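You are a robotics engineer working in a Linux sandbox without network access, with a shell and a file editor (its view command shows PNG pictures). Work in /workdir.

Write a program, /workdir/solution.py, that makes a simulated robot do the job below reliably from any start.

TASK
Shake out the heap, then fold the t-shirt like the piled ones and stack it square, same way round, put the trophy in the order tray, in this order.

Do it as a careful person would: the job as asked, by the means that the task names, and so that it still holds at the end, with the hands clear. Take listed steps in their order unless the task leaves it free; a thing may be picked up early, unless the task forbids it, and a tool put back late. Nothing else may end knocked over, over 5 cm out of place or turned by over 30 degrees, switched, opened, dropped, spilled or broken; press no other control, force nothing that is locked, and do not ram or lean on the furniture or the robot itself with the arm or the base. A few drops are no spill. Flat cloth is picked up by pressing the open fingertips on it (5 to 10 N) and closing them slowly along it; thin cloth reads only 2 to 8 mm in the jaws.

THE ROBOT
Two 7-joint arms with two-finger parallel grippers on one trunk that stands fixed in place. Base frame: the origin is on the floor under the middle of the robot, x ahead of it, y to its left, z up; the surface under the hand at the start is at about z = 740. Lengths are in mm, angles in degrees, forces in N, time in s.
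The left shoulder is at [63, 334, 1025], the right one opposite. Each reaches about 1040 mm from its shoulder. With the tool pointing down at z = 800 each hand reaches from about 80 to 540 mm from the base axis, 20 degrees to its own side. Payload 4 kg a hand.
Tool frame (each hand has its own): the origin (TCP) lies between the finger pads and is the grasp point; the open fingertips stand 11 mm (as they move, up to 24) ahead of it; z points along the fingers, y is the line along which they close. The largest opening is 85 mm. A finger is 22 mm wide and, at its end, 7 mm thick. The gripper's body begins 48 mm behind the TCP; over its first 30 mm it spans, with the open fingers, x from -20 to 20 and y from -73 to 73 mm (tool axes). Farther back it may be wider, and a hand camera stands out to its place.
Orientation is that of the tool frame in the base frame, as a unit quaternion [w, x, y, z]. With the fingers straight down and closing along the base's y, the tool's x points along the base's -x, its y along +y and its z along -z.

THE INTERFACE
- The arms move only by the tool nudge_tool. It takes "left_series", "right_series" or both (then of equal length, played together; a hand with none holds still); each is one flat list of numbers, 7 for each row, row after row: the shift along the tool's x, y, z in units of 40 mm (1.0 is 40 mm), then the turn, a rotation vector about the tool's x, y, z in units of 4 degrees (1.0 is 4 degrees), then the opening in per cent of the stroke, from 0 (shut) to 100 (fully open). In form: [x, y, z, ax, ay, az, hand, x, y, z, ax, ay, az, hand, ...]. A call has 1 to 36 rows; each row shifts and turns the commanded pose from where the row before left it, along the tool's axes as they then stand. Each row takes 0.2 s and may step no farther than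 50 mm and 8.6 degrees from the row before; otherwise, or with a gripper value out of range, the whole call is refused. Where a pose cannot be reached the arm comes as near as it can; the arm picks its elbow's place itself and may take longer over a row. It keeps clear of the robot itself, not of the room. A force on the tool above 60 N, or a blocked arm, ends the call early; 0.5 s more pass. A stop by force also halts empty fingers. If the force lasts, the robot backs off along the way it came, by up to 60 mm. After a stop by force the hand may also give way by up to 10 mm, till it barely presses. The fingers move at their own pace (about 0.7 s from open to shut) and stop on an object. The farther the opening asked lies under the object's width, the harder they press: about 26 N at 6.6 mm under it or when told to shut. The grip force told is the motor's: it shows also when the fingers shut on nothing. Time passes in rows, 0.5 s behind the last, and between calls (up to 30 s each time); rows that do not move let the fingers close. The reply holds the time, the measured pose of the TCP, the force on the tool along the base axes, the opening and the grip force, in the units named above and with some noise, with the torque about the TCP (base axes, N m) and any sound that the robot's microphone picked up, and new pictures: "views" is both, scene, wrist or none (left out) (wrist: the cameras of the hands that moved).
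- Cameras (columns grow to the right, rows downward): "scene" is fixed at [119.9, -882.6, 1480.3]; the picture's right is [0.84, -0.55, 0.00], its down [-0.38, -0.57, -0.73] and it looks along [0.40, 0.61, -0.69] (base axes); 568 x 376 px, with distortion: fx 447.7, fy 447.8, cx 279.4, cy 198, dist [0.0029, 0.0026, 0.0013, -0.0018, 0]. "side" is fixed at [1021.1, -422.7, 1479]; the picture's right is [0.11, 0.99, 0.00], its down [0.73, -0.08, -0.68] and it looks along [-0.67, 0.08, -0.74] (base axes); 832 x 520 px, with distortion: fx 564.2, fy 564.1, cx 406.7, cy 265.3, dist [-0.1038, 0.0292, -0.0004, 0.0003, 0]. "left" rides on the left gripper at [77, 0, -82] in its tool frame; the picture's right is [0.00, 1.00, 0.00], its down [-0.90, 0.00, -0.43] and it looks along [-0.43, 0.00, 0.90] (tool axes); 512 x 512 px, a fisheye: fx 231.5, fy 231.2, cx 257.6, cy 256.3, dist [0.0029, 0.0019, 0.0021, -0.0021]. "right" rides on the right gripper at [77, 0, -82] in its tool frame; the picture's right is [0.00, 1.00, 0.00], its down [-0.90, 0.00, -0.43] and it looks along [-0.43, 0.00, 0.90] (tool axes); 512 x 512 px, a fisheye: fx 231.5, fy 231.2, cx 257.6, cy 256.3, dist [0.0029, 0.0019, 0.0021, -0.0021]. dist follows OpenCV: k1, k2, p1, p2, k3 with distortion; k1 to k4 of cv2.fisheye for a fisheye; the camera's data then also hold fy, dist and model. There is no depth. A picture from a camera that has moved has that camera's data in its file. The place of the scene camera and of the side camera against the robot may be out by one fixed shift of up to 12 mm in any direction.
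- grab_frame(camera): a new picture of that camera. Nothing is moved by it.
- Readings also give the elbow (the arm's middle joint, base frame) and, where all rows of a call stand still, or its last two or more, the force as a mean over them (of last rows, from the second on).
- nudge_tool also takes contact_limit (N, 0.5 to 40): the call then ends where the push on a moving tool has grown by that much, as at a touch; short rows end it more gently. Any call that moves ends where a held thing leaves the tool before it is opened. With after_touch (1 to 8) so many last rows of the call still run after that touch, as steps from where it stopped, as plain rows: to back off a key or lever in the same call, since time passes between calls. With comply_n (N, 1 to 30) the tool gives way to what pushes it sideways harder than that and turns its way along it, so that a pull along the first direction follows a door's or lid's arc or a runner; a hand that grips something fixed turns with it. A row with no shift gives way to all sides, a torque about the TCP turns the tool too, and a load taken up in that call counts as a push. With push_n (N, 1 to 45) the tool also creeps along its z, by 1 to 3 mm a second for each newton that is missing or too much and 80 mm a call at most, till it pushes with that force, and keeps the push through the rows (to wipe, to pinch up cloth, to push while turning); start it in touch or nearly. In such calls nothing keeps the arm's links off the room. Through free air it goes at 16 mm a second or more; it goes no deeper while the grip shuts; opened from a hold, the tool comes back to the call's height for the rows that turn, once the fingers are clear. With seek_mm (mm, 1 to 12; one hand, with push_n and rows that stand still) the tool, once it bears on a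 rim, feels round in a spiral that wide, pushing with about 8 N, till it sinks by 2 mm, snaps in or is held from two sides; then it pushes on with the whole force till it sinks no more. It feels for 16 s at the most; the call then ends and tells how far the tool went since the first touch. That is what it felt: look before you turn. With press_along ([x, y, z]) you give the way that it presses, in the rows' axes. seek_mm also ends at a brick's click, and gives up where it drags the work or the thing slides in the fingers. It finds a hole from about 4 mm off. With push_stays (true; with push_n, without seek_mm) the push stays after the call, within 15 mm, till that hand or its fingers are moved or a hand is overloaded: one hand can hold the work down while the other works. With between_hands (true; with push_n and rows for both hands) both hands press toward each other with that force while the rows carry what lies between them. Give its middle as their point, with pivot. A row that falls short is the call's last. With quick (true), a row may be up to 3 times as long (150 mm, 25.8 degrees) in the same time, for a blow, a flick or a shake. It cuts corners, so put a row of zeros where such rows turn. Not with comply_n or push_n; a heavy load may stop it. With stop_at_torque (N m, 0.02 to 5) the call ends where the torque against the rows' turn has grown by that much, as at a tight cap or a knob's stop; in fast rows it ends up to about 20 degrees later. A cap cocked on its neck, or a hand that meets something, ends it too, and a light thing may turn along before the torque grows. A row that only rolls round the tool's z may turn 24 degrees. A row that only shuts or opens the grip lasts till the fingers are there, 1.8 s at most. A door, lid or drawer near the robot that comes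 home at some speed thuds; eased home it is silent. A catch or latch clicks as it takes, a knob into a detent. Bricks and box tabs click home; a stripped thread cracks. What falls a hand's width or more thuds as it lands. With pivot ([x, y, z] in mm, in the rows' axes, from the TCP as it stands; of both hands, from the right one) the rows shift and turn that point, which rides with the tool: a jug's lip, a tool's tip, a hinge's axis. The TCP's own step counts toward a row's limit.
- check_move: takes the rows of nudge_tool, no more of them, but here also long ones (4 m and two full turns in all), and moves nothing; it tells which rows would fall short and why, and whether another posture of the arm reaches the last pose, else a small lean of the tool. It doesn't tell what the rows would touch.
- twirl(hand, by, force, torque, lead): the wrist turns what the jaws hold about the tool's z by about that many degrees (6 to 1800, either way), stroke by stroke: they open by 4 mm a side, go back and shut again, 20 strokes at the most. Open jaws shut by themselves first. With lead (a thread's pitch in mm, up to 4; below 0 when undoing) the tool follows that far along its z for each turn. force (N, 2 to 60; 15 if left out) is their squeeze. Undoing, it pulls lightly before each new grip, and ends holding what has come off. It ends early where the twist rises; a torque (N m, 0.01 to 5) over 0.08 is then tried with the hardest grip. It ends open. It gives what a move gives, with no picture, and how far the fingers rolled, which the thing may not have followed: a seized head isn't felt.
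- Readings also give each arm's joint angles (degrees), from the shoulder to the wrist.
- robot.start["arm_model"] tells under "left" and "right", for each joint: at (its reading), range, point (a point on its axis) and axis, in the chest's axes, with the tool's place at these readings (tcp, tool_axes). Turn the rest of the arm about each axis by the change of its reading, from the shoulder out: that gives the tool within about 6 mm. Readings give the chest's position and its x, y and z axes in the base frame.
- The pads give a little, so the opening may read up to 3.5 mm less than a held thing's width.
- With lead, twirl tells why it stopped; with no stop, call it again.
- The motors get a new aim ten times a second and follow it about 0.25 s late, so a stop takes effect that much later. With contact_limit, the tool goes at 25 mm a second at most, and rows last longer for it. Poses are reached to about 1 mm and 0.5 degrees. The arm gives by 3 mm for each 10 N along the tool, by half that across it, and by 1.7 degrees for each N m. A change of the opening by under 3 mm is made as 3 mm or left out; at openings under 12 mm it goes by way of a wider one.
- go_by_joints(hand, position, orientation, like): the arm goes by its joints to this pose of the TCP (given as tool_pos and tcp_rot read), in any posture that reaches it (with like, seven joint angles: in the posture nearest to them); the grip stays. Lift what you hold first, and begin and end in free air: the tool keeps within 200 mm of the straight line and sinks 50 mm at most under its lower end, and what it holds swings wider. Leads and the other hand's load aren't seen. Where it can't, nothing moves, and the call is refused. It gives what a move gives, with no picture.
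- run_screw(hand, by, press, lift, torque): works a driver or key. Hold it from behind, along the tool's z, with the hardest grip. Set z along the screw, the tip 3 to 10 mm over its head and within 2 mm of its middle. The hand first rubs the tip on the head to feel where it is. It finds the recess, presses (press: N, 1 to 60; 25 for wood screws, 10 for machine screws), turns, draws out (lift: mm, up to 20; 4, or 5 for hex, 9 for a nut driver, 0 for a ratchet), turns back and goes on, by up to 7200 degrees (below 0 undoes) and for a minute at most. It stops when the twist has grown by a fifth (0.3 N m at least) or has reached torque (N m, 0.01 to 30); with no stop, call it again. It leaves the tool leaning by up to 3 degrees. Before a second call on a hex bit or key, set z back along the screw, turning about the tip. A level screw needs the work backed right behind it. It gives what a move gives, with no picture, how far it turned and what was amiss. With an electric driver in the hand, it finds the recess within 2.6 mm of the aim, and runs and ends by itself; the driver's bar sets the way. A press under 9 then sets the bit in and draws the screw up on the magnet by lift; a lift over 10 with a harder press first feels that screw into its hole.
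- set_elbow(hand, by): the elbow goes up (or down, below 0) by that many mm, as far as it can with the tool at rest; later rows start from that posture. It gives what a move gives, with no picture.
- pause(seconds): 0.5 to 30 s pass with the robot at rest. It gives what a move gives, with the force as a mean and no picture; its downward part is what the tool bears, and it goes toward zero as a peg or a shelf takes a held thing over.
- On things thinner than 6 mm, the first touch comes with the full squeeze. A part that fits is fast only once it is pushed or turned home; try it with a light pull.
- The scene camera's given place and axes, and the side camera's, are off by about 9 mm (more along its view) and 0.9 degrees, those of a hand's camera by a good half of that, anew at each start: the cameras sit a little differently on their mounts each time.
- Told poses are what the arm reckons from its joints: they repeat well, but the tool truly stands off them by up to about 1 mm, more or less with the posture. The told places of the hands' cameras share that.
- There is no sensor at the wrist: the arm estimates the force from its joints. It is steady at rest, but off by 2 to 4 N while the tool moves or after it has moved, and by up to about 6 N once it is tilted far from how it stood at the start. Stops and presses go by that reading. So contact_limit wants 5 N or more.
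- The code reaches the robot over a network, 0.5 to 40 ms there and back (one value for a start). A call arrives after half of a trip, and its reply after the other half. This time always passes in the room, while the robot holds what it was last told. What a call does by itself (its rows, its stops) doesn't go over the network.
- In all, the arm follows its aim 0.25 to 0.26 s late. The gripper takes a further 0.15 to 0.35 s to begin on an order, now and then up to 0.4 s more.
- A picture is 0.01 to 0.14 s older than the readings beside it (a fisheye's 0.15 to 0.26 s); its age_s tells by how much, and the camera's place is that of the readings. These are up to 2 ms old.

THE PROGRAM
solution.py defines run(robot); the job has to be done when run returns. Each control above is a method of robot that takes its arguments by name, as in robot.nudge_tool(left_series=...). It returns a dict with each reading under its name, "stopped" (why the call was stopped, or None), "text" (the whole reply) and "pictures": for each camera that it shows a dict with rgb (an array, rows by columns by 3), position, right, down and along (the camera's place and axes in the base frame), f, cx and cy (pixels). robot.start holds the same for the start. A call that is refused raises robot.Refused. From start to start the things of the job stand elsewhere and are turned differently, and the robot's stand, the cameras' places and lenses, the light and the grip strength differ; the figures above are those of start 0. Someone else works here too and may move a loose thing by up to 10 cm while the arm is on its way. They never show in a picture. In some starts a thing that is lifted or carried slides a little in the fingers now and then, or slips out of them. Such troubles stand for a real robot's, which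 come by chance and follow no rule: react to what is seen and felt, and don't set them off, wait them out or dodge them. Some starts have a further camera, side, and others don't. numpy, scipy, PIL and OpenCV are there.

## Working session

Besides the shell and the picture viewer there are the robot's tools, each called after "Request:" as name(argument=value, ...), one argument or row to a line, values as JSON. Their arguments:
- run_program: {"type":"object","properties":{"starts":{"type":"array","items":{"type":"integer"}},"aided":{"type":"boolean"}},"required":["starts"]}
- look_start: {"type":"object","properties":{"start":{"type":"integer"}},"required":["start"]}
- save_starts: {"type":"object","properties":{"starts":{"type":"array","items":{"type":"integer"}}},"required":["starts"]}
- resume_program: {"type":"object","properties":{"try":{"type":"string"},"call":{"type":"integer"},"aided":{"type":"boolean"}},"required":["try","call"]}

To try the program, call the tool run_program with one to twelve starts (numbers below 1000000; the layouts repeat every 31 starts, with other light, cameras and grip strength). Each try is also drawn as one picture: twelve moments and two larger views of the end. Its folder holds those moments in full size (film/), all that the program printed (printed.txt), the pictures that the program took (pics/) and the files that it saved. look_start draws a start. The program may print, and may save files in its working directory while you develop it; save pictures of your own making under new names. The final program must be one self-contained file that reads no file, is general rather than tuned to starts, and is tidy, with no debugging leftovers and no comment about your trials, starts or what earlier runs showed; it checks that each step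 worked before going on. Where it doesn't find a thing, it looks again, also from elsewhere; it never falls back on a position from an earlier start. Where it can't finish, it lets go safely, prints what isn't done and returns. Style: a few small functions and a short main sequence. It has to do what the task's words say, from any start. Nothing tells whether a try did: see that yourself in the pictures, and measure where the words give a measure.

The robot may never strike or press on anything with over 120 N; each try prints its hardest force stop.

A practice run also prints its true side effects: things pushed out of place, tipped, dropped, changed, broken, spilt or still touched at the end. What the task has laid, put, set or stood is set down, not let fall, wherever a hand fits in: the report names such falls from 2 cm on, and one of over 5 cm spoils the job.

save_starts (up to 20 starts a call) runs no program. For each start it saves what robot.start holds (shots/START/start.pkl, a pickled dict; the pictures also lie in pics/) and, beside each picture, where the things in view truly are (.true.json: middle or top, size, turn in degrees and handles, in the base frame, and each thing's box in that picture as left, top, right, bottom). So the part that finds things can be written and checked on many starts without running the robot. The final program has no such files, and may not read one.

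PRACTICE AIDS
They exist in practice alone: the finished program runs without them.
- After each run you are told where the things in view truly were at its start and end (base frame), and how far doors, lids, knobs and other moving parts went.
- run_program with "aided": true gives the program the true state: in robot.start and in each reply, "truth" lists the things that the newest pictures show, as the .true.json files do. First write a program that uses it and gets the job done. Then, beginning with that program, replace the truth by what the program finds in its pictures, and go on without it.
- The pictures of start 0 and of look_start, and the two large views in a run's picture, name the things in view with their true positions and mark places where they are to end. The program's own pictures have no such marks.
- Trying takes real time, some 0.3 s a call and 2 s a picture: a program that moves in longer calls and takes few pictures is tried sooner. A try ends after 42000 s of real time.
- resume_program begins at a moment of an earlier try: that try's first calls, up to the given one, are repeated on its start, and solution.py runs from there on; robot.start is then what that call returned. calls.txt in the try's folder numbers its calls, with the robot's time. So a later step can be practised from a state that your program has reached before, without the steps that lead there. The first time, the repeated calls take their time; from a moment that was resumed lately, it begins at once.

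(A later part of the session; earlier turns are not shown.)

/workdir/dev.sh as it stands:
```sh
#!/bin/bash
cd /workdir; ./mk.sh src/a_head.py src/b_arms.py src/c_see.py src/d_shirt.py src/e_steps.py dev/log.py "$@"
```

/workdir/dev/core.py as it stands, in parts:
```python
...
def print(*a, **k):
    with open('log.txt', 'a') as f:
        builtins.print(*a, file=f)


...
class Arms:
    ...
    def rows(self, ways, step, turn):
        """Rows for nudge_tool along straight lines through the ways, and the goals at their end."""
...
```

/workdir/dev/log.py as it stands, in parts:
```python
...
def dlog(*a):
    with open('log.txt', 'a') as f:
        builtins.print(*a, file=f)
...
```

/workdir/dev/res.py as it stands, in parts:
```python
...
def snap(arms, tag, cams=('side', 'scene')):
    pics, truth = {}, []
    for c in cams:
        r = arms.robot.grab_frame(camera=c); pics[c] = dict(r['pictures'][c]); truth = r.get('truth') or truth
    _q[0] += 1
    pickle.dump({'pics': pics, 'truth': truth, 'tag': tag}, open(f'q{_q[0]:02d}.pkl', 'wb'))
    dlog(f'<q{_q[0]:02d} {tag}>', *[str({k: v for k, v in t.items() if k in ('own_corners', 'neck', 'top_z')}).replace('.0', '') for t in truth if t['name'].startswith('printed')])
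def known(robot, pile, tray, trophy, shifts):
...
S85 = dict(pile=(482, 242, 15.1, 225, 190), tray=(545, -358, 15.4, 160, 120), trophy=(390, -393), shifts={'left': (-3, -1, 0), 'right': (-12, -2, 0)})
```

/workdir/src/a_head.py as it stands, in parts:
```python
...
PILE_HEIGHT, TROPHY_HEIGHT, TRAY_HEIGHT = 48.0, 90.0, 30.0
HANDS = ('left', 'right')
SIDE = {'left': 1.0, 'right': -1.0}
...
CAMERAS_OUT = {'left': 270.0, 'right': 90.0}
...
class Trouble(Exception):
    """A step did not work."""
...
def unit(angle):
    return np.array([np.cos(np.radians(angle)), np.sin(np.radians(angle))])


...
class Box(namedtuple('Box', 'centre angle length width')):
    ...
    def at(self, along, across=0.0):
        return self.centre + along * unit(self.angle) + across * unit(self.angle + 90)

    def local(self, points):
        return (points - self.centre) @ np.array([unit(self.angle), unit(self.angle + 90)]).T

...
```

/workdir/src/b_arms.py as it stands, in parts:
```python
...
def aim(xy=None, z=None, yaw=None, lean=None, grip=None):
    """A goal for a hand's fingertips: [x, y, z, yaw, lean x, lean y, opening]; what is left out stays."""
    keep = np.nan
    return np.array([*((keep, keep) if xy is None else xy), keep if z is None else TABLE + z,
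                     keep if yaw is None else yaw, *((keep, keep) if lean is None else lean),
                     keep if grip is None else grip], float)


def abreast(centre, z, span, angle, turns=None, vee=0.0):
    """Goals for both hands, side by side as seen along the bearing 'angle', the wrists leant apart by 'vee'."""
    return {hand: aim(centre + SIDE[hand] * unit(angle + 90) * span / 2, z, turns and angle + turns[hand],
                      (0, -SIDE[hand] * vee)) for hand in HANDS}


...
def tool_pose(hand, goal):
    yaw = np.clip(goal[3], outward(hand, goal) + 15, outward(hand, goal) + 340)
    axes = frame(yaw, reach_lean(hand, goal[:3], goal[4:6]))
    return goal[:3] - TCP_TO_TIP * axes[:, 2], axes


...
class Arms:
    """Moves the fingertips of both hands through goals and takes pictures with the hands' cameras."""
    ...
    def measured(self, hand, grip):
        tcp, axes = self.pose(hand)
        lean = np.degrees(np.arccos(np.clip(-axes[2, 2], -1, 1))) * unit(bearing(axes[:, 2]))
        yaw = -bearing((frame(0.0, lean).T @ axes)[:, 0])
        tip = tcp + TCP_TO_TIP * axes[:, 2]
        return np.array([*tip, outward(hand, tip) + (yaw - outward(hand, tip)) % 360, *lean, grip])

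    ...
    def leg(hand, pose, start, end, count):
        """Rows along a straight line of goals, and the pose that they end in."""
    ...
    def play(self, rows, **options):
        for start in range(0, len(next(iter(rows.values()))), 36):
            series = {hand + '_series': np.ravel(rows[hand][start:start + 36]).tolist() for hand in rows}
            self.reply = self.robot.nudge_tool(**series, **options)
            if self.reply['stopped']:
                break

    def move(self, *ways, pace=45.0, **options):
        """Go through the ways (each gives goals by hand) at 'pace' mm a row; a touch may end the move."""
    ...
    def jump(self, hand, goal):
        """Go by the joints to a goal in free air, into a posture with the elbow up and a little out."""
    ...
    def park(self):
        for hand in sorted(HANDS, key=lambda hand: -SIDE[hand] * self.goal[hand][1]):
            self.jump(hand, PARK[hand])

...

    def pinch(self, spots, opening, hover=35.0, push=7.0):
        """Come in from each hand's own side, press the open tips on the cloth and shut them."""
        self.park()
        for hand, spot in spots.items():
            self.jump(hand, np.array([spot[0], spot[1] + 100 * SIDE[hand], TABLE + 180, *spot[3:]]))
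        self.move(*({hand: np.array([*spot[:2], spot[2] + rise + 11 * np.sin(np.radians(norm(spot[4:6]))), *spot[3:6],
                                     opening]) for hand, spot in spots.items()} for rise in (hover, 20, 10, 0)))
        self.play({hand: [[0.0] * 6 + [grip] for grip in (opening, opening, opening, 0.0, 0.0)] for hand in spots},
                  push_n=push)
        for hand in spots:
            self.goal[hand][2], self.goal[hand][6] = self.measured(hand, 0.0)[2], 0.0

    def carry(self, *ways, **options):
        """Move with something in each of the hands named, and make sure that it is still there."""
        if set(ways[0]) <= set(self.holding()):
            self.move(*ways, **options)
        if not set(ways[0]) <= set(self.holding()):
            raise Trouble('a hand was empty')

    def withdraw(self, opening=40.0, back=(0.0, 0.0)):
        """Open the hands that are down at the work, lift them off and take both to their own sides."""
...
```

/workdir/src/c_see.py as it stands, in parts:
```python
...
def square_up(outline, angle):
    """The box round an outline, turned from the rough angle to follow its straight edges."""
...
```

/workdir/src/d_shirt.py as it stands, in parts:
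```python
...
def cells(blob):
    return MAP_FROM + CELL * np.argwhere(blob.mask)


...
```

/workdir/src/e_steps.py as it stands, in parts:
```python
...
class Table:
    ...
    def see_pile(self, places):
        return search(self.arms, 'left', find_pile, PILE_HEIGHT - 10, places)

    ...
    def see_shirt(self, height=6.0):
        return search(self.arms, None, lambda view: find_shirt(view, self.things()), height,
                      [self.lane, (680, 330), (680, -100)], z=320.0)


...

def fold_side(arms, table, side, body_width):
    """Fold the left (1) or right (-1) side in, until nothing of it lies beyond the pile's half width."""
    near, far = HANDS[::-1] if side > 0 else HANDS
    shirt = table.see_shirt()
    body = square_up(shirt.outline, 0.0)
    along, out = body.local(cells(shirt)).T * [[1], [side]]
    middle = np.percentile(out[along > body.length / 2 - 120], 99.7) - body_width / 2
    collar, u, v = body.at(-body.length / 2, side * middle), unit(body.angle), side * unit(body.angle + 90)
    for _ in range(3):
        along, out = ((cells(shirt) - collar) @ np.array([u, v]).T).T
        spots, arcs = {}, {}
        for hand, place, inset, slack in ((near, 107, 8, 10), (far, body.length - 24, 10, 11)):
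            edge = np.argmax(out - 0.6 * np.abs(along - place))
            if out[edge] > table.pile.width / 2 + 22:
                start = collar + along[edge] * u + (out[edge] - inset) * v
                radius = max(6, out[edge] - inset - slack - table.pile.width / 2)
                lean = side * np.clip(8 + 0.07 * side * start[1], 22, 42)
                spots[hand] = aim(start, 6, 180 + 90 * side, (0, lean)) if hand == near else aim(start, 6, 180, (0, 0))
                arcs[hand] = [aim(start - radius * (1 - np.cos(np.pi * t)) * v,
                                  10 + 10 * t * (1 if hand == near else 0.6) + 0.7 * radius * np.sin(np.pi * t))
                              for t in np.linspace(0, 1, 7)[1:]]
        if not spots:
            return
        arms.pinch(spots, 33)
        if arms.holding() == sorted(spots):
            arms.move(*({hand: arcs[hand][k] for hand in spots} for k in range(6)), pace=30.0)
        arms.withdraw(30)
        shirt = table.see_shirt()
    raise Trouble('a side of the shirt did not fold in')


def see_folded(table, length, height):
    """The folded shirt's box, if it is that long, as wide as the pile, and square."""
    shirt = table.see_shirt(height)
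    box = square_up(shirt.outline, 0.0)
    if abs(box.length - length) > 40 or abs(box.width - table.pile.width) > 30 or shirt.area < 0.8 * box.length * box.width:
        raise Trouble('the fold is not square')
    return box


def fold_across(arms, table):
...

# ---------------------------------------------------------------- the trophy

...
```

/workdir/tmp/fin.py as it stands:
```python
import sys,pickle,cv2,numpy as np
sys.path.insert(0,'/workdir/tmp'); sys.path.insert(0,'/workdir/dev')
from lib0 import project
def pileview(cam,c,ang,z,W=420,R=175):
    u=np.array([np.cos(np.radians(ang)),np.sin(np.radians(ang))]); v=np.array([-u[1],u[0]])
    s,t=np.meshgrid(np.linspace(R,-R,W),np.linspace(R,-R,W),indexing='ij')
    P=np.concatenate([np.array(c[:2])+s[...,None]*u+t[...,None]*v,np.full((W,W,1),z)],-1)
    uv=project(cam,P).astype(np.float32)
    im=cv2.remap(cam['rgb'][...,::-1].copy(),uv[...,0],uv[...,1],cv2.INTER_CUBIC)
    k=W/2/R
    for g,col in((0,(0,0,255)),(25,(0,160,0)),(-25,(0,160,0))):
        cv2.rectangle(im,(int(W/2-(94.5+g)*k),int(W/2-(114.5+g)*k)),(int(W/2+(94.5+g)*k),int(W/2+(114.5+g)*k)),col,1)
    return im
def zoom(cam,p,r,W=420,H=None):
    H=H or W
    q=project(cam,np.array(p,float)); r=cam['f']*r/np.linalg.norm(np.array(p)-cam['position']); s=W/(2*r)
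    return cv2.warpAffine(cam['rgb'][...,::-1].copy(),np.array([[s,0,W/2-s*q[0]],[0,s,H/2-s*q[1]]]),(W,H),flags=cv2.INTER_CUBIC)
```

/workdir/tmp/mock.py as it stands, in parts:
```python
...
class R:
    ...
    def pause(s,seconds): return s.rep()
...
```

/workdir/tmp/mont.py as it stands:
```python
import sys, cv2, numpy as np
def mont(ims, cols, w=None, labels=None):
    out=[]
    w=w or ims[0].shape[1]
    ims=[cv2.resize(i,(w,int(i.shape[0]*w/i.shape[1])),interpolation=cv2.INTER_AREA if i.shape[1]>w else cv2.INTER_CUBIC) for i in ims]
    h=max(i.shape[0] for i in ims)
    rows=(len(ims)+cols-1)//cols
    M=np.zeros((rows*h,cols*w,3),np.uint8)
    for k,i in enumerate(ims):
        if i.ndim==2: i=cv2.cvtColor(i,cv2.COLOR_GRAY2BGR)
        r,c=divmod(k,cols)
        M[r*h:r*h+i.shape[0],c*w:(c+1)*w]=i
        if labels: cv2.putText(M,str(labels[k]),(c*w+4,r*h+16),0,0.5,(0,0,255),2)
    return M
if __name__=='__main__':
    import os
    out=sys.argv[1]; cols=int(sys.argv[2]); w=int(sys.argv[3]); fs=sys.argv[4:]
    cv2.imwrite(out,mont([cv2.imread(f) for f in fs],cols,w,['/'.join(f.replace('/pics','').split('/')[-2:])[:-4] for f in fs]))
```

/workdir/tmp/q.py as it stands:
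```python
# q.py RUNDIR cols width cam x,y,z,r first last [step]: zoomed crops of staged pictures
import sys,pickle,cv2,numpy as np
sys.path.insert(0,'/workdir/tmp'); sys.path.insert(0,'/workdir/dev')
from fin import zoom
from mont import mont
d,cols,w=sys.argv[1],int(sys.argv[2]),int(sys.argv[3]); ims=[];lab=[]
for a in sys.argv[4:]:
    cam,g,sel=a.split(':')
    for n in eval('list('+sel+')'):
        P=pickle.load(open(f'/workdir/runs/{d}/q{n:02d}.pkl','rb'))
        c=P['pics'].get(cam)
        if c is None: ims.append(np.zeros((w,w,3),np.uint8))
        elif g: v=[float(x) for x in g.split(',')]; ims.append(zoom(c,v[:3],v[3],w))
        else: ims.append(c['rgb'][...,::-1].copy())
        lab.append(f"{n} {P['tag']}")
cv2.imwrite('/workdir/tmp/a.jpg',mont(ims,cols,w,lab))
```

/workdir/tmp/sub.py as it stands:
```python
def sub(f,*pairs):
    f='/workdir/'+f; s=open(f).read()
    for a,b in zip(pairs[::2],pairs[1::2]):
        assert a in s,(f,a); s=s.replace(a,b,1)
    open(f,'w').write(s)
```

View /workdir/tmp/a.jpg

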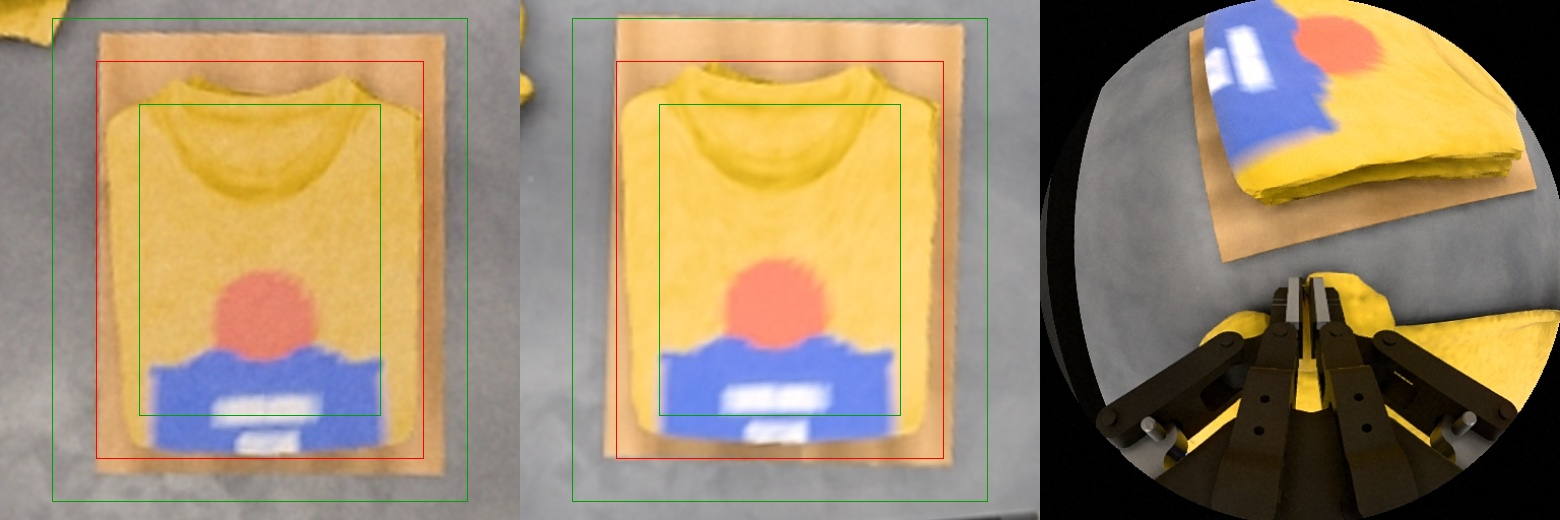

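```bash
cd /workdir && cat tmp/sub.py && cp -r src src_018 && cd tmp && python3 - <<'E'
from sub import sub
sub('src/b_arms.py', '''    def pinch(self, spots, opening, hover=35.0, push=7.0):
        """Come in from each hand's own side, press the open tips on the cloth and shut them."""''',
'''    def pinch(self, spots, opening, hover=35.0, push=7.0, ends=None):
        """Come in from each hand's own side, press the open tips on the cloth and shut them, sliding to 'ends'."""''',
'''        self.play({hand: [[0.0] * 6 + [grip] for grip in (opening, opening, opening, 0.0, 0.0)] for hand in spots},
                  push_n=push)
        for hand in spots:
            self.goal[hand][2], self.goal[hand][6] = self.measured(hand, 0.0)[2], 0.0
''', '''        rows = {hand: [[0.0] * 6 + [grip] for grip in (opening, opening, opening, 0.0, 0.0)] for hand in spots}
        for hand in ends or ():
            start, self.goal[hand] = self.goal[hand], np.array([*ends[hand][:2], *self.goal[hand][2:6], 0.0])
            rows[hand][3:3] = self.leg(hand, tool_pose(hand, start), start, self.goal[hand], 4)[0]
        self.play(rows, push_n=push)
        for hand in spots:
            self.goal[hand][2], self.goal[hand][6] = self.measured(hand, 0.0)[2], 0.0
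''')
s=open('../src/e_steps.py').read()
a=s.index('def fold_side'); b=s.index('# ---------------------------------------------------------------- the trophy')
s=s[:a]+'''def fold_side(arms, table, side, body_width):
    """Fold the left (1) or right (-1) side in, one hand at the sleeve and one at the hem."""
    near, far = HANDS[::-1] if side > 0 else HANDS
    shirt = table.see_shirt()
    body = square_up(shirt.outline, 0.0)
    along, out = body.local(cells(shirt)).T * [[1], [side]]
    middle = np.percentile(out[along > body.length / 2 - 220], 99) + 2 - body_width / 2
    collar, u, v = body.at(-body.length / 2, side * middle), unit(body.angle), side * unit(body.angle + 90)
    along, out = ((cells(shirt) - collar) @ np.array([u, v]).T).T
    half = table.pile.width / 2 - 3
    spots, arcs = {}, {}
    for hand, place, inset in ((near, 107, 12), (far, body.length - 24, 10)):
        edge = np.argmax(out - 0.6 * np.abs(along - place))
        start = collar + along[edge] * u + (out[edge] - inset) * v
        if hand == near:
            radius = max(body_width / 2 + 2 - half, (out.max() - half) / 2)
            spots[hand] = aim(start, 6, 180 + 90 * side, (0, side * np.clip(8 + 0.07 * side * start[1], 22, 42)))
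        else:
            radius = out[edge] - inset - 9 - half
            spots[hand] = aim(start, 6, 180, (0, 0))
        arcs[hand] = [aim(start - radius * (1 - np.cos(np.pi * t)) * v,
                          10 + 10 * t * (1 if hand == near else 0.6) + 0.7 * radius * np.sin(np.pi * t))
                      for t in np.linspace(0, 1, 7)[1:]]
    arms.pinch(spots, 33)
    arms.carry(*({hand: arcs[hand][k] for hand in spots} for k in range(6)), pace=30.0)
    arms.withdraw(30)


def see_folded(table, length, height):
    """The folded shirt's box, if it is that long, as wide as the pile, and square."""
    shirt = table.see_shirt(height)
    box = square_up(shirt.outline, 0.0)
    if abs(box.length - length) > 40 or abs(box.width - table.pile.width) > 30 or shirt.area < 0.8 * box.length * box.width:
        raise Trouble('the fold is not square')
    return box


def fold_across(arms, table):
    """Lay the collar over the hem, so that the print comes on top."""
    strip = see_folded(table, 2 * table.pile.length, 12.0)
    crease, radius = table.pile.length - strip.length / 2, table.pile.length - 26
    on = lambda along, z: abreast(strip.at(along), z, 130, strip.angle, CAMERAS_OUT, vee=8)
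    arms.pinch(on(crease - radius, 12), 40, push=8.0)
    arms.carry(*(on(crease - radius * np.cos(t), 8 + 150 * np.sin(t) + 25 * t / np.pi)
                 for t in np.radians([20, 45, 70, 95, 120, 145, 165, 178])), pace=35.0)
    arms.withdraw()


def stack(arms, table):
    """Take the folded shirt by both sides near its shoulders, and draw it onto the pile."""
    pile = table.pile = table.see_pile([table.pile.centre, (560, 60), (560, 400)])
    packet = see_folded(table, pile.length, 22.0)
    hold, span = packet.length / 2 - 55, packet.width - 52
    on = lambda box, along, z, span=span: abreast(box.at(along), z, span, box.angle, {'left': 180, 'right': 180}, vee=18)
    arms.pinch(on(packet, hold, 22, span + 32), 55, push=9.0, ends=on(packet, hold, 22))
    arms.carry(on(packet, hold - 20, 100), on(packet, hold - 90, PILE_HEIGHT + 175),
               on(pile, hold - 125, PILE_HEIGHT + 175), pace=35.0)
    arms.carry(*(on(pile, hold - back, PILE_HEIGHT + z) for back, z in ((90, 130), (42, 75), (0, 16))), pace=25.0)
    arms.withdraw(45)


'''+s[b:]
open('../src/e_steps.py','w').write(s)
E
cd ..; cat >> dev/res.py <<'E'
STAGE = [False]
_carry = Arms.carry
def _staged_carry(self, *ways, **o):
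    if not STAGE[0]: return _carry(self, *ways, **o)
    name = traceback.extract_stack()[-2].name
    step = STAGE[0]
    snap(self, name + ' 0', ('side', 'scene', 'left', 'right'))
    for k in range(0, len(ways), step):
        _carry(self, *ways[k:k + step], **o)
        snap(self, f'{name} {k + step}', ('side', 'scene', 'left', 'right'))
Arms.carry = _staged_carry
def profile(arms, hand, xy, tag):
    """a low look from the side"""
    s = SIDE[hand]
    arms.park()
    arms.jump(hand, aim(np.array(xy) + [0, s * 140], 110, 180 - 90 * s, (0, -s * 35)))
    arms.reply = arms.robot.pause(seconds=0.5)
    snap(arms, tag, ('side', 'scene', hand))
    arms.move({hand: aim(z=250)})
E
cat > dev/r3.py <<'E'
def _run(robot):
    arms, table = known(robot, **S85)
    for side in (-1, 1):
        fold_side(arms, table, side, 320)
    STAGE[0] = 2
    fold_across(arms, table)
    STAGE[0] = 1
    dlog('MARK', arms.robot.pause(seconds=0.7)['time_s'])
    stack(arms, table)
    profile(arms, 'right', table.pile.centre - [0, 60], 'profile')
E
./dev.sh dev/res.py dev/r3.py
```

```text
def sub(f,*pairs):
    f='/workdir/'+f; s=open(f).read()
    for a,b in zip(pairs[::2],pairs[1::2]):
        assert a in s,(f,a); s=s.replace(a,b,1)
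    open(f,'w').write(s)
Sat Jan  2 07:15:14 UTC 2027
```

Request:
resume_program(
  try="018_start85",
  call=74,
  aided=true,
)

```text
start 85: the program ran to its end; ended at 306 s after 39 calls; force stops 0; side effects: order shirt is still touched; picture: runs/021_start85/film.png
truly, at the start (base frame, mm): printed yellow t-shirt middle [457.0, -49.0, 772.0], its own corners (two of the hem, then the upper outer ends) [[536.0, -45.0, 741.0], [464.0, -54.0, 741.0], [408.0, 49.0, 741.0], [512.0, -126.0, 741.0]], the middle of its top edge [373.0, -27.0, 745.0], 20% lying open; trophy middle [390.0, -393.0, 785.0], turned -161.0 degrees; order tray top [545.0, -358.0, 744.0], turned -75.0 degrees; order tray middle [545.0, -358.0, 755.0], turned -75.0 degrees; folded yellow t-shirt middle [481.0, 242.0, 777.0], turned -75.0 degrees; folded yellow t-shirt middle [494.0, 243.0, 756.0], turned -77.0 degrees; shirt board middle [488.0, 240.0, 743.0], turned -76.0 degrees
truly, at the end (base frame, mm): printed yellow t-shirt middle [513.0, -99.0, 747.0], its own corners (two of the hem, then the upper outer ends) [[735.0, -49.0, 761.0], [733.0, -132.0, 756.0], [424.0, -150.0, 749.0], [418.0, -57.0, 757.0]], the middle of its top edge [316.0, -110.0, 744.0], 53% lying open; trophy middle [390.0, -393.0, 785.0], turned -161.0 degrees; order tray top [545.0, -358.0, 744.0], turned -75.0 degrees; order tray middle [545.0, -358.0, 755.0], turned -75.0 degrees; folded yellow t-shirt middle [481.0, 242.0, 777.0], turned -75.0 degrees; folded yellow t-shirt middle [494.0, 243.0, 756.0], turned -77.0 degrees; shirt board middle [488.0, 240.0, 743.0], turned -76.0 degrees
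```

```bash
cd /workdir; cut -c1-230 runs/021_start85/log.txt | grep -v '^<p' | tail -32 | grep -v '^  File\|^    [a-z~^]*(\|~~'; python3 tmp/s.py 021 5 360 85; cp tmp/a.jpg tmp/b.jpg; python3 tmp/q.py 021_start85 5 360 'left::[1]' 'right::[1]' 'scene:400,-100,760,200:[1]' 'side:400,-100,760,200:[1]' 'scene::[1]'; python3 -c "
import cv2,numpy as np
a,b=cv2.imread('/workdir/tmp/a.jpg'),cv2.imread('/workdir/tmp/b.jpg'); cv2.imwrite('/workdir/tmp/a.jpg',np.vstack([b,a]))"
```

```text
[pinch 7r] t=257.6 real=175  | l [735,42,7] F[0,0,0] w28.4 J[26,72,11,32,-11,71,-20] | r [427,92,11] F[-1,-1,2] w28.8 J[21,50,-29,101,12,20,42] | c197 sw-8,22
[pinch 5r] t=263.9 real=255  | l [738,39,4] F[0,-2,7] w2.3 J[26,72,10,32,-11,71,-20] | r [430,96,8] F[2,-1,8] w3.6 J[22,50,-28,100,12,20,42] | c192 sw-8,22
[_staged_carry 10r] t=266.4 real=286  | l [732,-54,11] F[0,1,2] w2.0 J[32,72,10,32,-11,65,-26] | r [423,-48,17] F[0,1,2] w3.2 J[-1,46,-35,115,14,16,54] | c253 sw-8,25
[grip 1r] t=267.7 real=302  | l [731,-53,9] F[0,0,1] w25.2 J[32,72,10,32,-11,64,-26] | r [422,-49,17] F[0,1,1] w25.2 J[-1,46,-35,115,14,16,54] | c253 sw-8,25
[withdraw 6r] t=269.6 real=312  | l [734,33,181] F[1,0,1] w85.1 J[26,59,10,31,-9,80,-20] | r [424,-138,179] F[0,2,0] w85.1 J[-30,28,-56,110,3,45,68] | c354 sw-7,26
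== fold_across
    find_shirt [541. -97.] area 80872.0 print 0.0 box [537. -97.] 0.6 436x193 {'centre': [524, -99, 748], 'top_z': 774, 'own_corners': [[745, -48, 761], [745, -133, 756], [436, -151, 749], [430, -58, 757]], 'neck': [325, -108, 743
[pinch 7r] t=301.0 real=346  | l [344,-33,13] F[0,1,-1] w33.7 J[38,40,-14,110,8,25,-146] | r [346,-163,14] F[0,0,1] w34.4 J[10,33,-16,131,5,14,-118] | c137 sw10,10
[pinch 5r] t=304.1 real=381  | l [347,-35,6] F[2,1,8] w0.0 J[39,41,-13,110,8,24,-146] | r [346,-163,6] F[0,-1,7] w2.0 J[11,34,-15,131,5,12,-118] | c135 sw9,9
<q01 fold_across 0> {'top_z': 775, 'own_corners': [[735, -49, 761], [733, -132, 756], [424, -150, 749], [418, -57, 757]], 'neck': [316, -110, 744]}
!! fold_across Trouble('a hand was empty')
END EXC eback (most recent call last):
    _run(robot)
    fold_across(arms, table)
    r = f(*a, **k)
    arms.carry(*(on(crease - radius * np.cos(t), 8 + 150 * np.sin(t) + 25 * t / np.pi)
                 for t in np.radians([20, 45, 70, 95, 120, 145, 165, 178])), pace=35.0)
                 ^^^^^^^^^^^^^^^^^^^^^^^^^^^^^^^^^^^^^^^^^^^^^^^^^^^^^^^^^^^^^^^^^^^^^^
    _carry(self, *ways[k:k + step], **o)
    raise Trouble('a hand was empty')
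<run_path>.Trouble: a hand was empty
```

View /workdir/tmp/a.jpg

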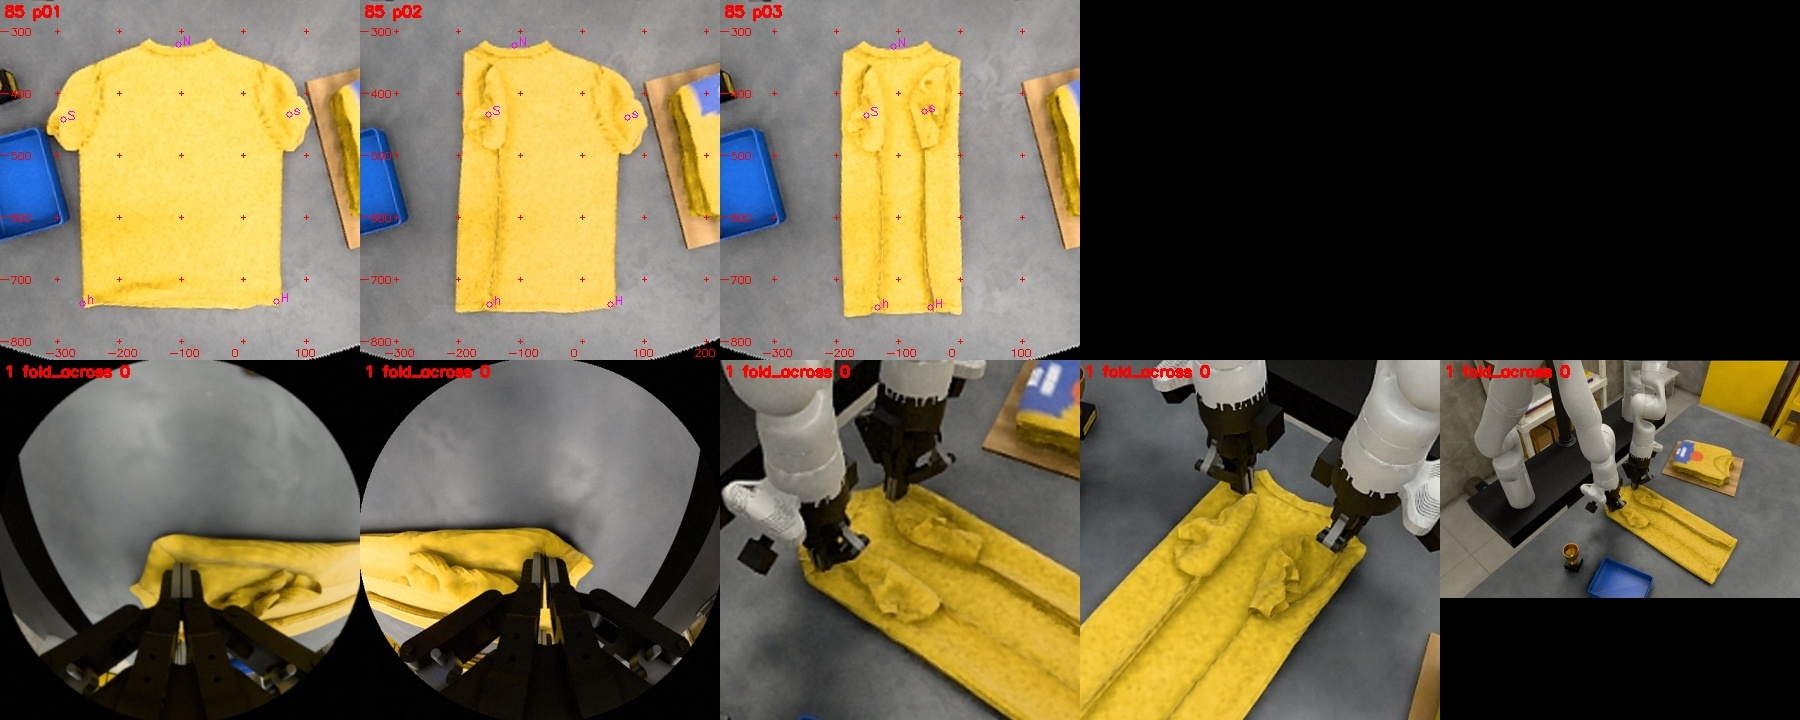

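```bash
cd /workdir && cd tmp && python3 - <<'E'
from sub import sub
sub('src/e_steps.py', '''    crease, radius = table.pile.length - strip.length / 2, table.pile.length - 26
    on = lambda along, z: abreast(strip.at(along), z, 130, strip.angle, CAMERAS_OUT, vee=8)
    arms.pinch(on(crease - radius, 12), 40, push=8.0)
''','''    crease, radius = table.pile.length - strip.length / 2, table.pile.length - 36
    on = lambda along, z, tilt=0: abreast(strip.at(along), z, 146, strip.angle, CAMERAS_OUT, vee=8, tilt=tilt)
    arms.pinch(on(crease - radius, 12, 6), 38, push=8.0)
''', '''pace=35.0)
    arms.withdraw()


def stack''','''pace=35.0)
    arms.withdraw(back=25 * unit(strip.angle))


def stack''')
sub('src/b_arms.py','def abreast(centre, z, span, angle, turns=None, vee=0.0):','def abreast(centre, z, span, angle, turns=None, vee=0.0, tilt=0.0):','(0, -SIDE[hand] * vee))','(tilt, -SIDE[hand] * vee))')
E
cd ..; cat > dev/r4.py <<'E'
def _run(robot):
    arms, table = known(robot, **S85)
    STAGE[0] = 2
    fold_across(arms, table)
    STAGE[0] = 1
    dlog('MARK', arms.robot.pause(seconds=0.7)['time_s'])
    stack(arms, table)
    profile(arms, 'right', table.pile.centre - [0, 60], 'profile')
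E
./dev.sh dev/res.py dev/r4.py; grep -n "" runs/021_start85/calls.txt | sed -n '1,2p;92,112p' | tr '\n' ';'
```

```text
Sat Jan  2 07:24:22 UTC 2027
1:1 8.1 s go_by_joints;2:2 16.7 s go_by_joints;92:92 251.1 s go_by_joints;93:93 255.7 s go_by_joints;94:94 257.6 s nudge_tool;95:95 263.9 s nudge_tool;96:96 266.4 s nudge_tool;97:97 267.7 s nudge_tool;98:98 269.6 s nudge_tool;99:99 274.5 s go_by_joints;100:100 280.9 s go_by_joints;101:101 281.9 s pause;102:102 281.9 s grab_frame;103:103 285.8 s go_by_joints;104:104 293.4 s go_by_joints;105:105 299.1 s go_by_joints;106:106 301.0 s nudge_tool;107:107 304.1 s nudge_tool;108:108 304.1 s grab_frame;109:109 304.2 s grab_frame;110:110 304.2 s grab_frame;111:111 304.2 s grab_frame;112:112 305.2 s pause;
```

Request:
resume_program(
  try="021_start85",
  call=102,
  aided=true,
)

```text
start 85: the program ran to its end; ended at 393 s after 107 calls; force stops 0; side effects: none; picture: runs/022_start85/film.png
truly, at the start (base frame, mm): printed yellow t-shirt middle [457.0, -49.0, 772.0], its own corners (two of the hem, then the upper outer ends) [[536.0, -45.0, 741.0], [464.0, -54.0, 741.0], [408.0, 49.0, 741.0], [512.0, -126.0, 741.0]], the middle of its top edge [373.0, -27.0, 745.0], 20% lying open; trophy middle [390.0, -393.0, 785.0], turned -161.0 degrees; order tray top [545.0, -358.0, 744.0], turned -75.0 degrees; order tray middle [545.0, -358.0, 755.0], turned -75.0 degrees; folded yellow t-shirt middle [481.0, 242.0, 777.0], turned -75.0 degrees; folded yellow t-shirt middle [494.0, 243.0, 756.0], turned -77.0 degrees; shirt board middle [488.0, 240.0, 743.0], turned -76.0 degrees
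truly, at the end (base frame, mm): printed yellow t-shirt middle [481.0, 241.0, 804.0], its own corners (two of the hem, then the upper outer ends) [[530.0, 294.0, 797.0], [551.0, 229.0, 802.0], [519.0, 217.0, 796.0], [508.0, 279.0, 807.0]], the middle of its top edge [539.0, 244.0, 823.0], 25% lying open; trophy middle [390.0, -393.0, 785.0], turned -161.0 degrees; order tray top [545.0, -358.0, 744.0], turned -75.0 degrees; folded yellow t-shirt middle [481.0, 242.0, 777.0], turned -75.0 degrees; folded yellow t-shirt middle [494.0, 243.0, 756.0], turned -77.0 degrees; order tray middle [545.0, -358.0, 755.0], turned -75.0 degrees; shirt board middle [488.0, 240.0, 743.0], turned -76.0 degrees
```

```bash
cd /workdir; cut -c1-200 runs/022_start85/log.txt | grep -v '^<p' | sed 's/J\[[^]]*\]//g'; python3 tmp/q.py 022_start85 6 300 'scene:560,-100,800,260:range(1,6)' 'scene:620,-100,800,260:range(6,8)' 'scene:540,100,850,330:range(8,11)' 'scene:480,240,820,230:range(11,15)' 'right::[14]' 'side:480,240,820,230:[11,12,14]'
```

```text
lane [ 530. -104.] left_end 43 shift {'left': array([-3., -1.,  0.]), 'right': array([-12.,  -2.,   0.])}
== fold_across
    find_shirt [541. -97.] area 80636.0 print 0.0 box [537. -97.] 0.6 436x193 {'centre': [524, -99, 748], 'top_z': 774, 'own_corners': [[745, -48, 761], [745, -133, 756], [436, -151, 749], [430, -58, 
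[pinch 7r] t=303.7 real=366  | l [354,-27,14] F[1,1,0] w32.8  | r [356,-171,14] F[0,0,1] w32.4  | c151 sw6,7
[pinch 5r] t=310.0 real=466  | l [357,-29,5] F[0,1,7] w5.9  | r [358,-169,6] F[-1,0,8] w3.6  | c147 sw6,6
<q01 fold_across 0> {'top_z': 775, 'own_corners': [[741, -51, 761], [740, -135, 756], [430, -150, 749], [424, -57, 757]], 'neck': [328, -107, 742]}
[_staged_carry 5r] t=311.7 real=505  | l [409,-24,115] F[1,1,-1] w2.0  | r [411,-170,117] F[-1,0,0] w3.2  | c153 sw13,9
<q02 fold_across 2> {'top_z': 865, 'own_corners': [[737, -51, 761], [736, -135, 756], [450, -154, 797], [451, -56, 800]], 'neck': [370, -117, 859]}
[_staged_carry 6r] t=313.7 real=534  | l [560,-23,171] F[0,0,0] w2.0  | r [561,-170,170] F[-1,0,1] w3.2  | c153 sw16,12
<q03 fold_across 4> {'top_z': 924, 'own_corners': [[737, -51, 761], [736, -135, 756], [589, -147, 823], [582, -42, 834]], 'neck': [524, -117, 916]}
[_staged_carry 6r] t=315.5 real=561  | l [699,-22,115] F[0,-1,0] w2.3  | r [700,-168,115] F[-1,0,1] w3.2  | c153 sw18,14
<q04 fold_across 6> {'top_z': 871, 'own_corners': [[737, -50, 761], [736, -135, 756], [705, -139, 757], [698, -56, 776]], 'neck': [665, -116, 862]}
[_staged_carry 3r] t=316.7 real=585  | l [733,-22,39] F[0,0,2] w2.0  | r [734,-167,39] F[0,0,2] w3.2  | c152 sw17,14
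<q05 fold_across 8> {'top_z': 802, 'own_corners': [[733, -53, 753], [735, -132, 754], [706, -137, 747], [705, -64, 760]], 'neck': [700, -116, 792]}
[grip 1r] t=318.1 real=607  | l [731,-21,37] F[-1,0,0] w34.0  | r [734,-167,37] F[0,1,1] w34.0  | c154 sw17,14
[withdraw 6r] t=320.3 real=627  | l [732,68,180] F[-1,1,0] w85.1  | r [734,-257,181] F[-1,0,1] w85.1  | c333 sw19,14
MARK 321.5
== stack
    find_pile [481. 242.] 14.8 225x190 {'centre': [481.0, 242.0, 777.0], 'yaw': -75.0}
    find_shirt [660. -98.] area 37980.0 print 6688.0 box [663. -99.] 1.6 211x192 {'centre': [664, -100, 756], 'top_z': 816, 'own_corners': [[733, -53, 753], [735, -133, 753], [706, -136, 749], [705, -
    find_shirt [661. -98.] area 37004.0 print 6880.0 box [664. -99.] 1.7 205x191 {'centre': [664, -100, 756], 'top_z': 816, 'own_corners': [[733, -53, 753], [735, -133, 753], [706, -136, 749], [705, -
[pinch 7r] t=352.9 real=673  | l [709,-12,24] F[0,0,-1] w47.2  | r [714,-184,24] F[-1,0,0] w46.8  | c187 sw14,17
[pinch 9r] t=355.7 real=734  | l [710,-34,12] F[-2,3,5] w4.9  | r [714,-163,11] F[-1,0,4] w7.2  | c142 sw14,17
<q06 stack 0> {'top_z': 783, 'own_corners': [[735, -62, 749], [736, -124, 753], [707, -128, 748], [708, -72, 757]], 'neck': [720, -113, 772]}
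[_staged_carry 3r] t=357.1 real=772  | l [689,-29,94] F[1,0,-2] w4.3  | r [693,-168,98] F[-1,0,0] w6.5  | c154 sw13,16
<q07 stack 1> {'top_z': 864, 'own_corners': [[719, -56, 808], [718, -134, 813], [690, -134, 807], [693, -71, 812]], 'neck': [703, -113, 829]}
[_staged_carry 5r] t=358.8 real=808  | l [619,-30,224] F[0,0,-2] w4.3  | r [623,-170,223] F[0,0,0] w6.5  | c153 sw12,14
<q08 stack 2> {'top_z': 992, 'own_corners': [[649, -57, 936], [648, -136, 938], [620, -136, 931], [623, -73, 940]], 'neck': [632, -115, 953]}
[_staged_carry 12r] t=361.8 real=871  | l [388,289,222] F[0,0,-1] w4.3  | r [424,155,222] F[0,-1,0] w6.5  | c152 sw2,14
<q09 stack 3> {'top_z': 988, 'own_corners': [[422, 271, 933], [442, 195, 937], [415, 187, 929], [402, 248, 938]], 'neck': [420, 211, 951]}
<q10 stack 0> {'top_z': 988, 'own_corners': [[422, 270, 933], [441, 195, 937], [415, 187, 929], [402, 248, 938]], 'neck': [420, 211, 951]}
[_staged_carry 3r] t=363.1 real=905  | l [423,298,178] F[1,-1,-2] w4.3  | r [459,164,178] F[-2,0,1] w5.9  | c152 sw3,16
<q11 stack 1> {'top_z': 943, 'own_corners': [[456, 279, 886], [476, 204, 890], [448, 196, 885], [436, 258, 892]], 'neck': [457, 219, 904]}
[_staged_carry 3r] t=364.4 real=935  | l [470,310,123] F[0,1,-1] w4.3  | r [504,176,122] F[-2,1,0] w5.9  | c153 sw5,17
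<q12 stack 2> {'top_z': 888, 'own_corners': [[503, 291, 831], [521, 215, 834], [492, 207, 829], [481, 270, 836]], 'neck': [502, 231, 848]}
[_staged_carry 3r] t=365.8 real=968  | l [508,322,65] F[0,1,0] w4.3  | r [545,187,64] F[-1,0,1] w5.9  | c155 sw6,18
<q13 stack 3> {'top_z': 845, 'own_corners': [[530, 295, 796], [552, 230, 801], [520, 218, 795], [509, 280, 807]], 'neck': [537, 244, 820]}
[grip 1r] t=367.1 real=994  | l [508,321,65] F[-1,1,-1] w38.3  | r [545,187,64] F[-1,1,0] w38.0  | c153 sw6,18
[withdraw 6r] t=369.2 real=1014  | l [510,412,180] F[0,0,0] w85.1  | r [545,96,181] F[-1,0,1] w85.1  | c332 sw3,17
<q14 profile> {'top_z': 846, 'own_corners': [[530, 294, 797], [551, 229, 802], [519, 217, 796], [508, 279, 807]], 'neck': [539, 244, 823]}
[profile 4r] t=383.1 real=1030  | l [400,470,330] F[0,0,0] w85.1  | r [480,42,250] F[-1,1,1] w85.1  | c456 sw19,48
END OK
```

View /workdir/tmp/a.jpg

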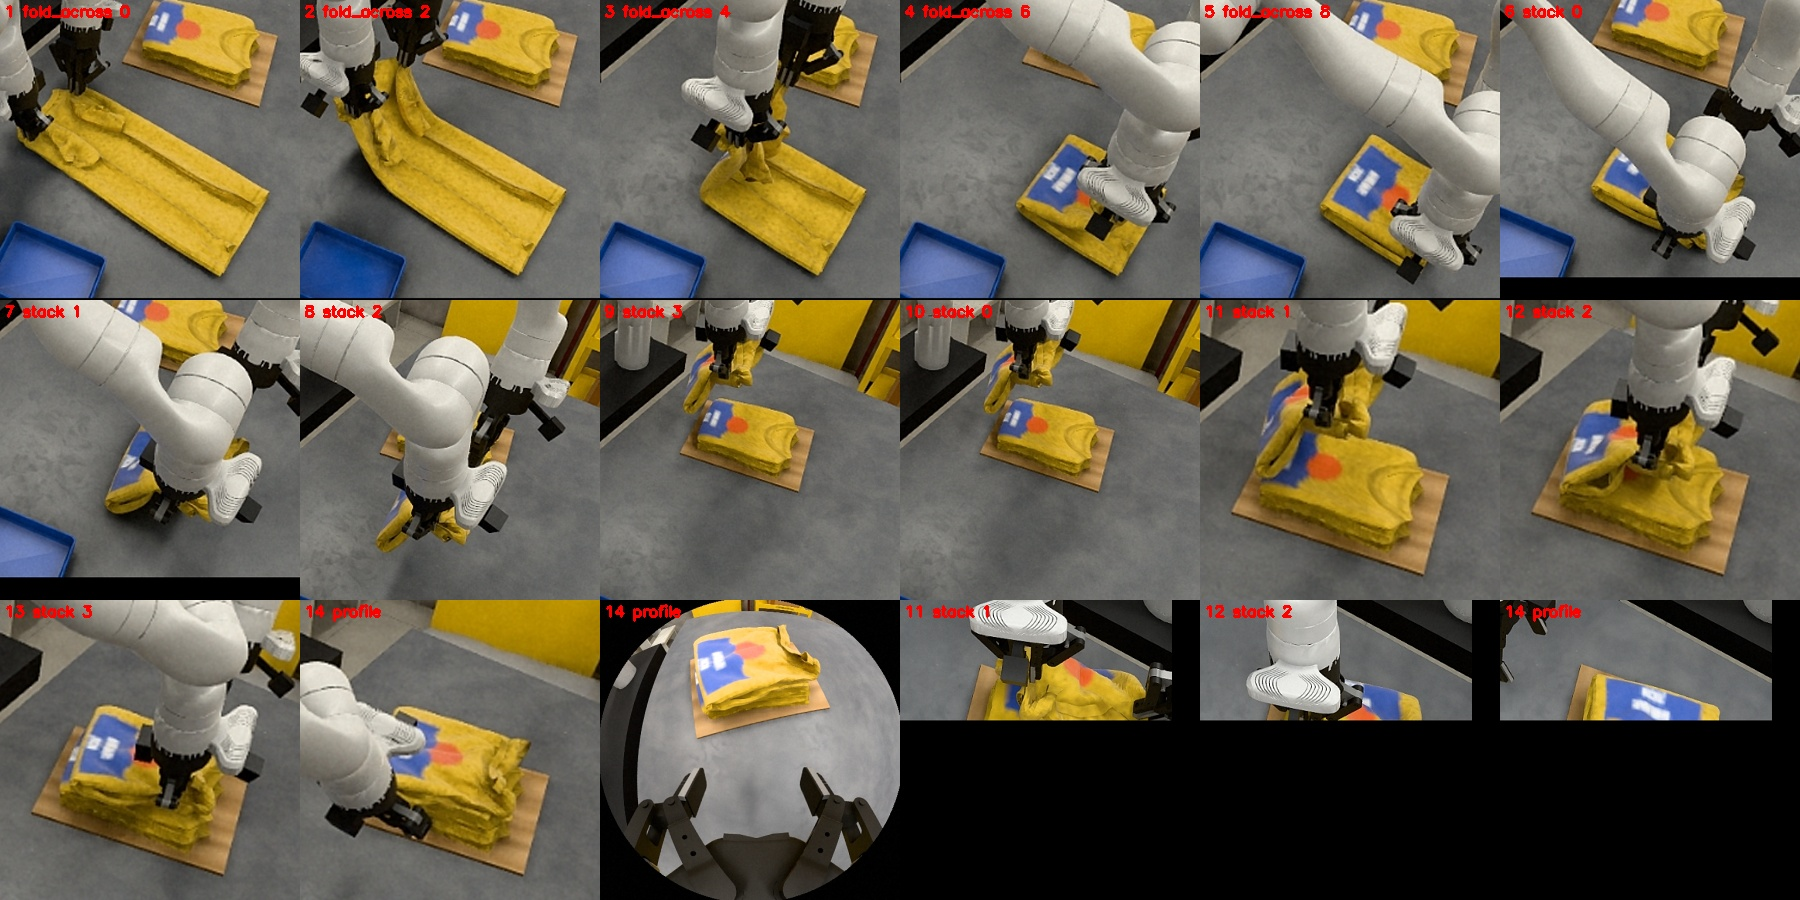

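```bash
cd /workdir && python3 - <<'E'
import pickle,glob,cv2,numpy as np,sys
sys.path.insert(0,'tmp'); sys.path.insert(0,'dev')
from fin import zoom,pileview
from mont import mont
d='runs/022_start85/'
L=lambda n:pickle.load(open(d+n+'.pkl','rb'))['pics']
print(sorted(glob.glob(d+'p*.pkl')))
ims=[pileview(L('p04')['right'],(664,-99),0,762,450,150), pileview(L('p06')['left'],(481,242),15,805,450,150),
 zoom(L('q14')['right'],(481,242,800),150,450), zoom(L('q14')['scene'],(481,242,800),150,450),
 zoom(L('q03')['right'],(560,-130,900),110,450),zoom(L('q04')['right'],(700,-130,850),110,450),zoom(L('q05')['right'],(730,-130,775),110,450),zoom(L('q05')['left'],(730,-60,775),110,450)]
cv2.imwrite('tmp/a.jpg',mont(ims,4,450,list('abcdefgh')))
E
```

```text
['runs/022_start85/p01.pkl', 'runs/022_start85/p02.pkl', 'runs/022_start85/p03.pkl', 'runs/022_start85/p04.pkl', 'runs/022_start85/p05.pkl', 'runs/022_start85/p06.pkl']
```

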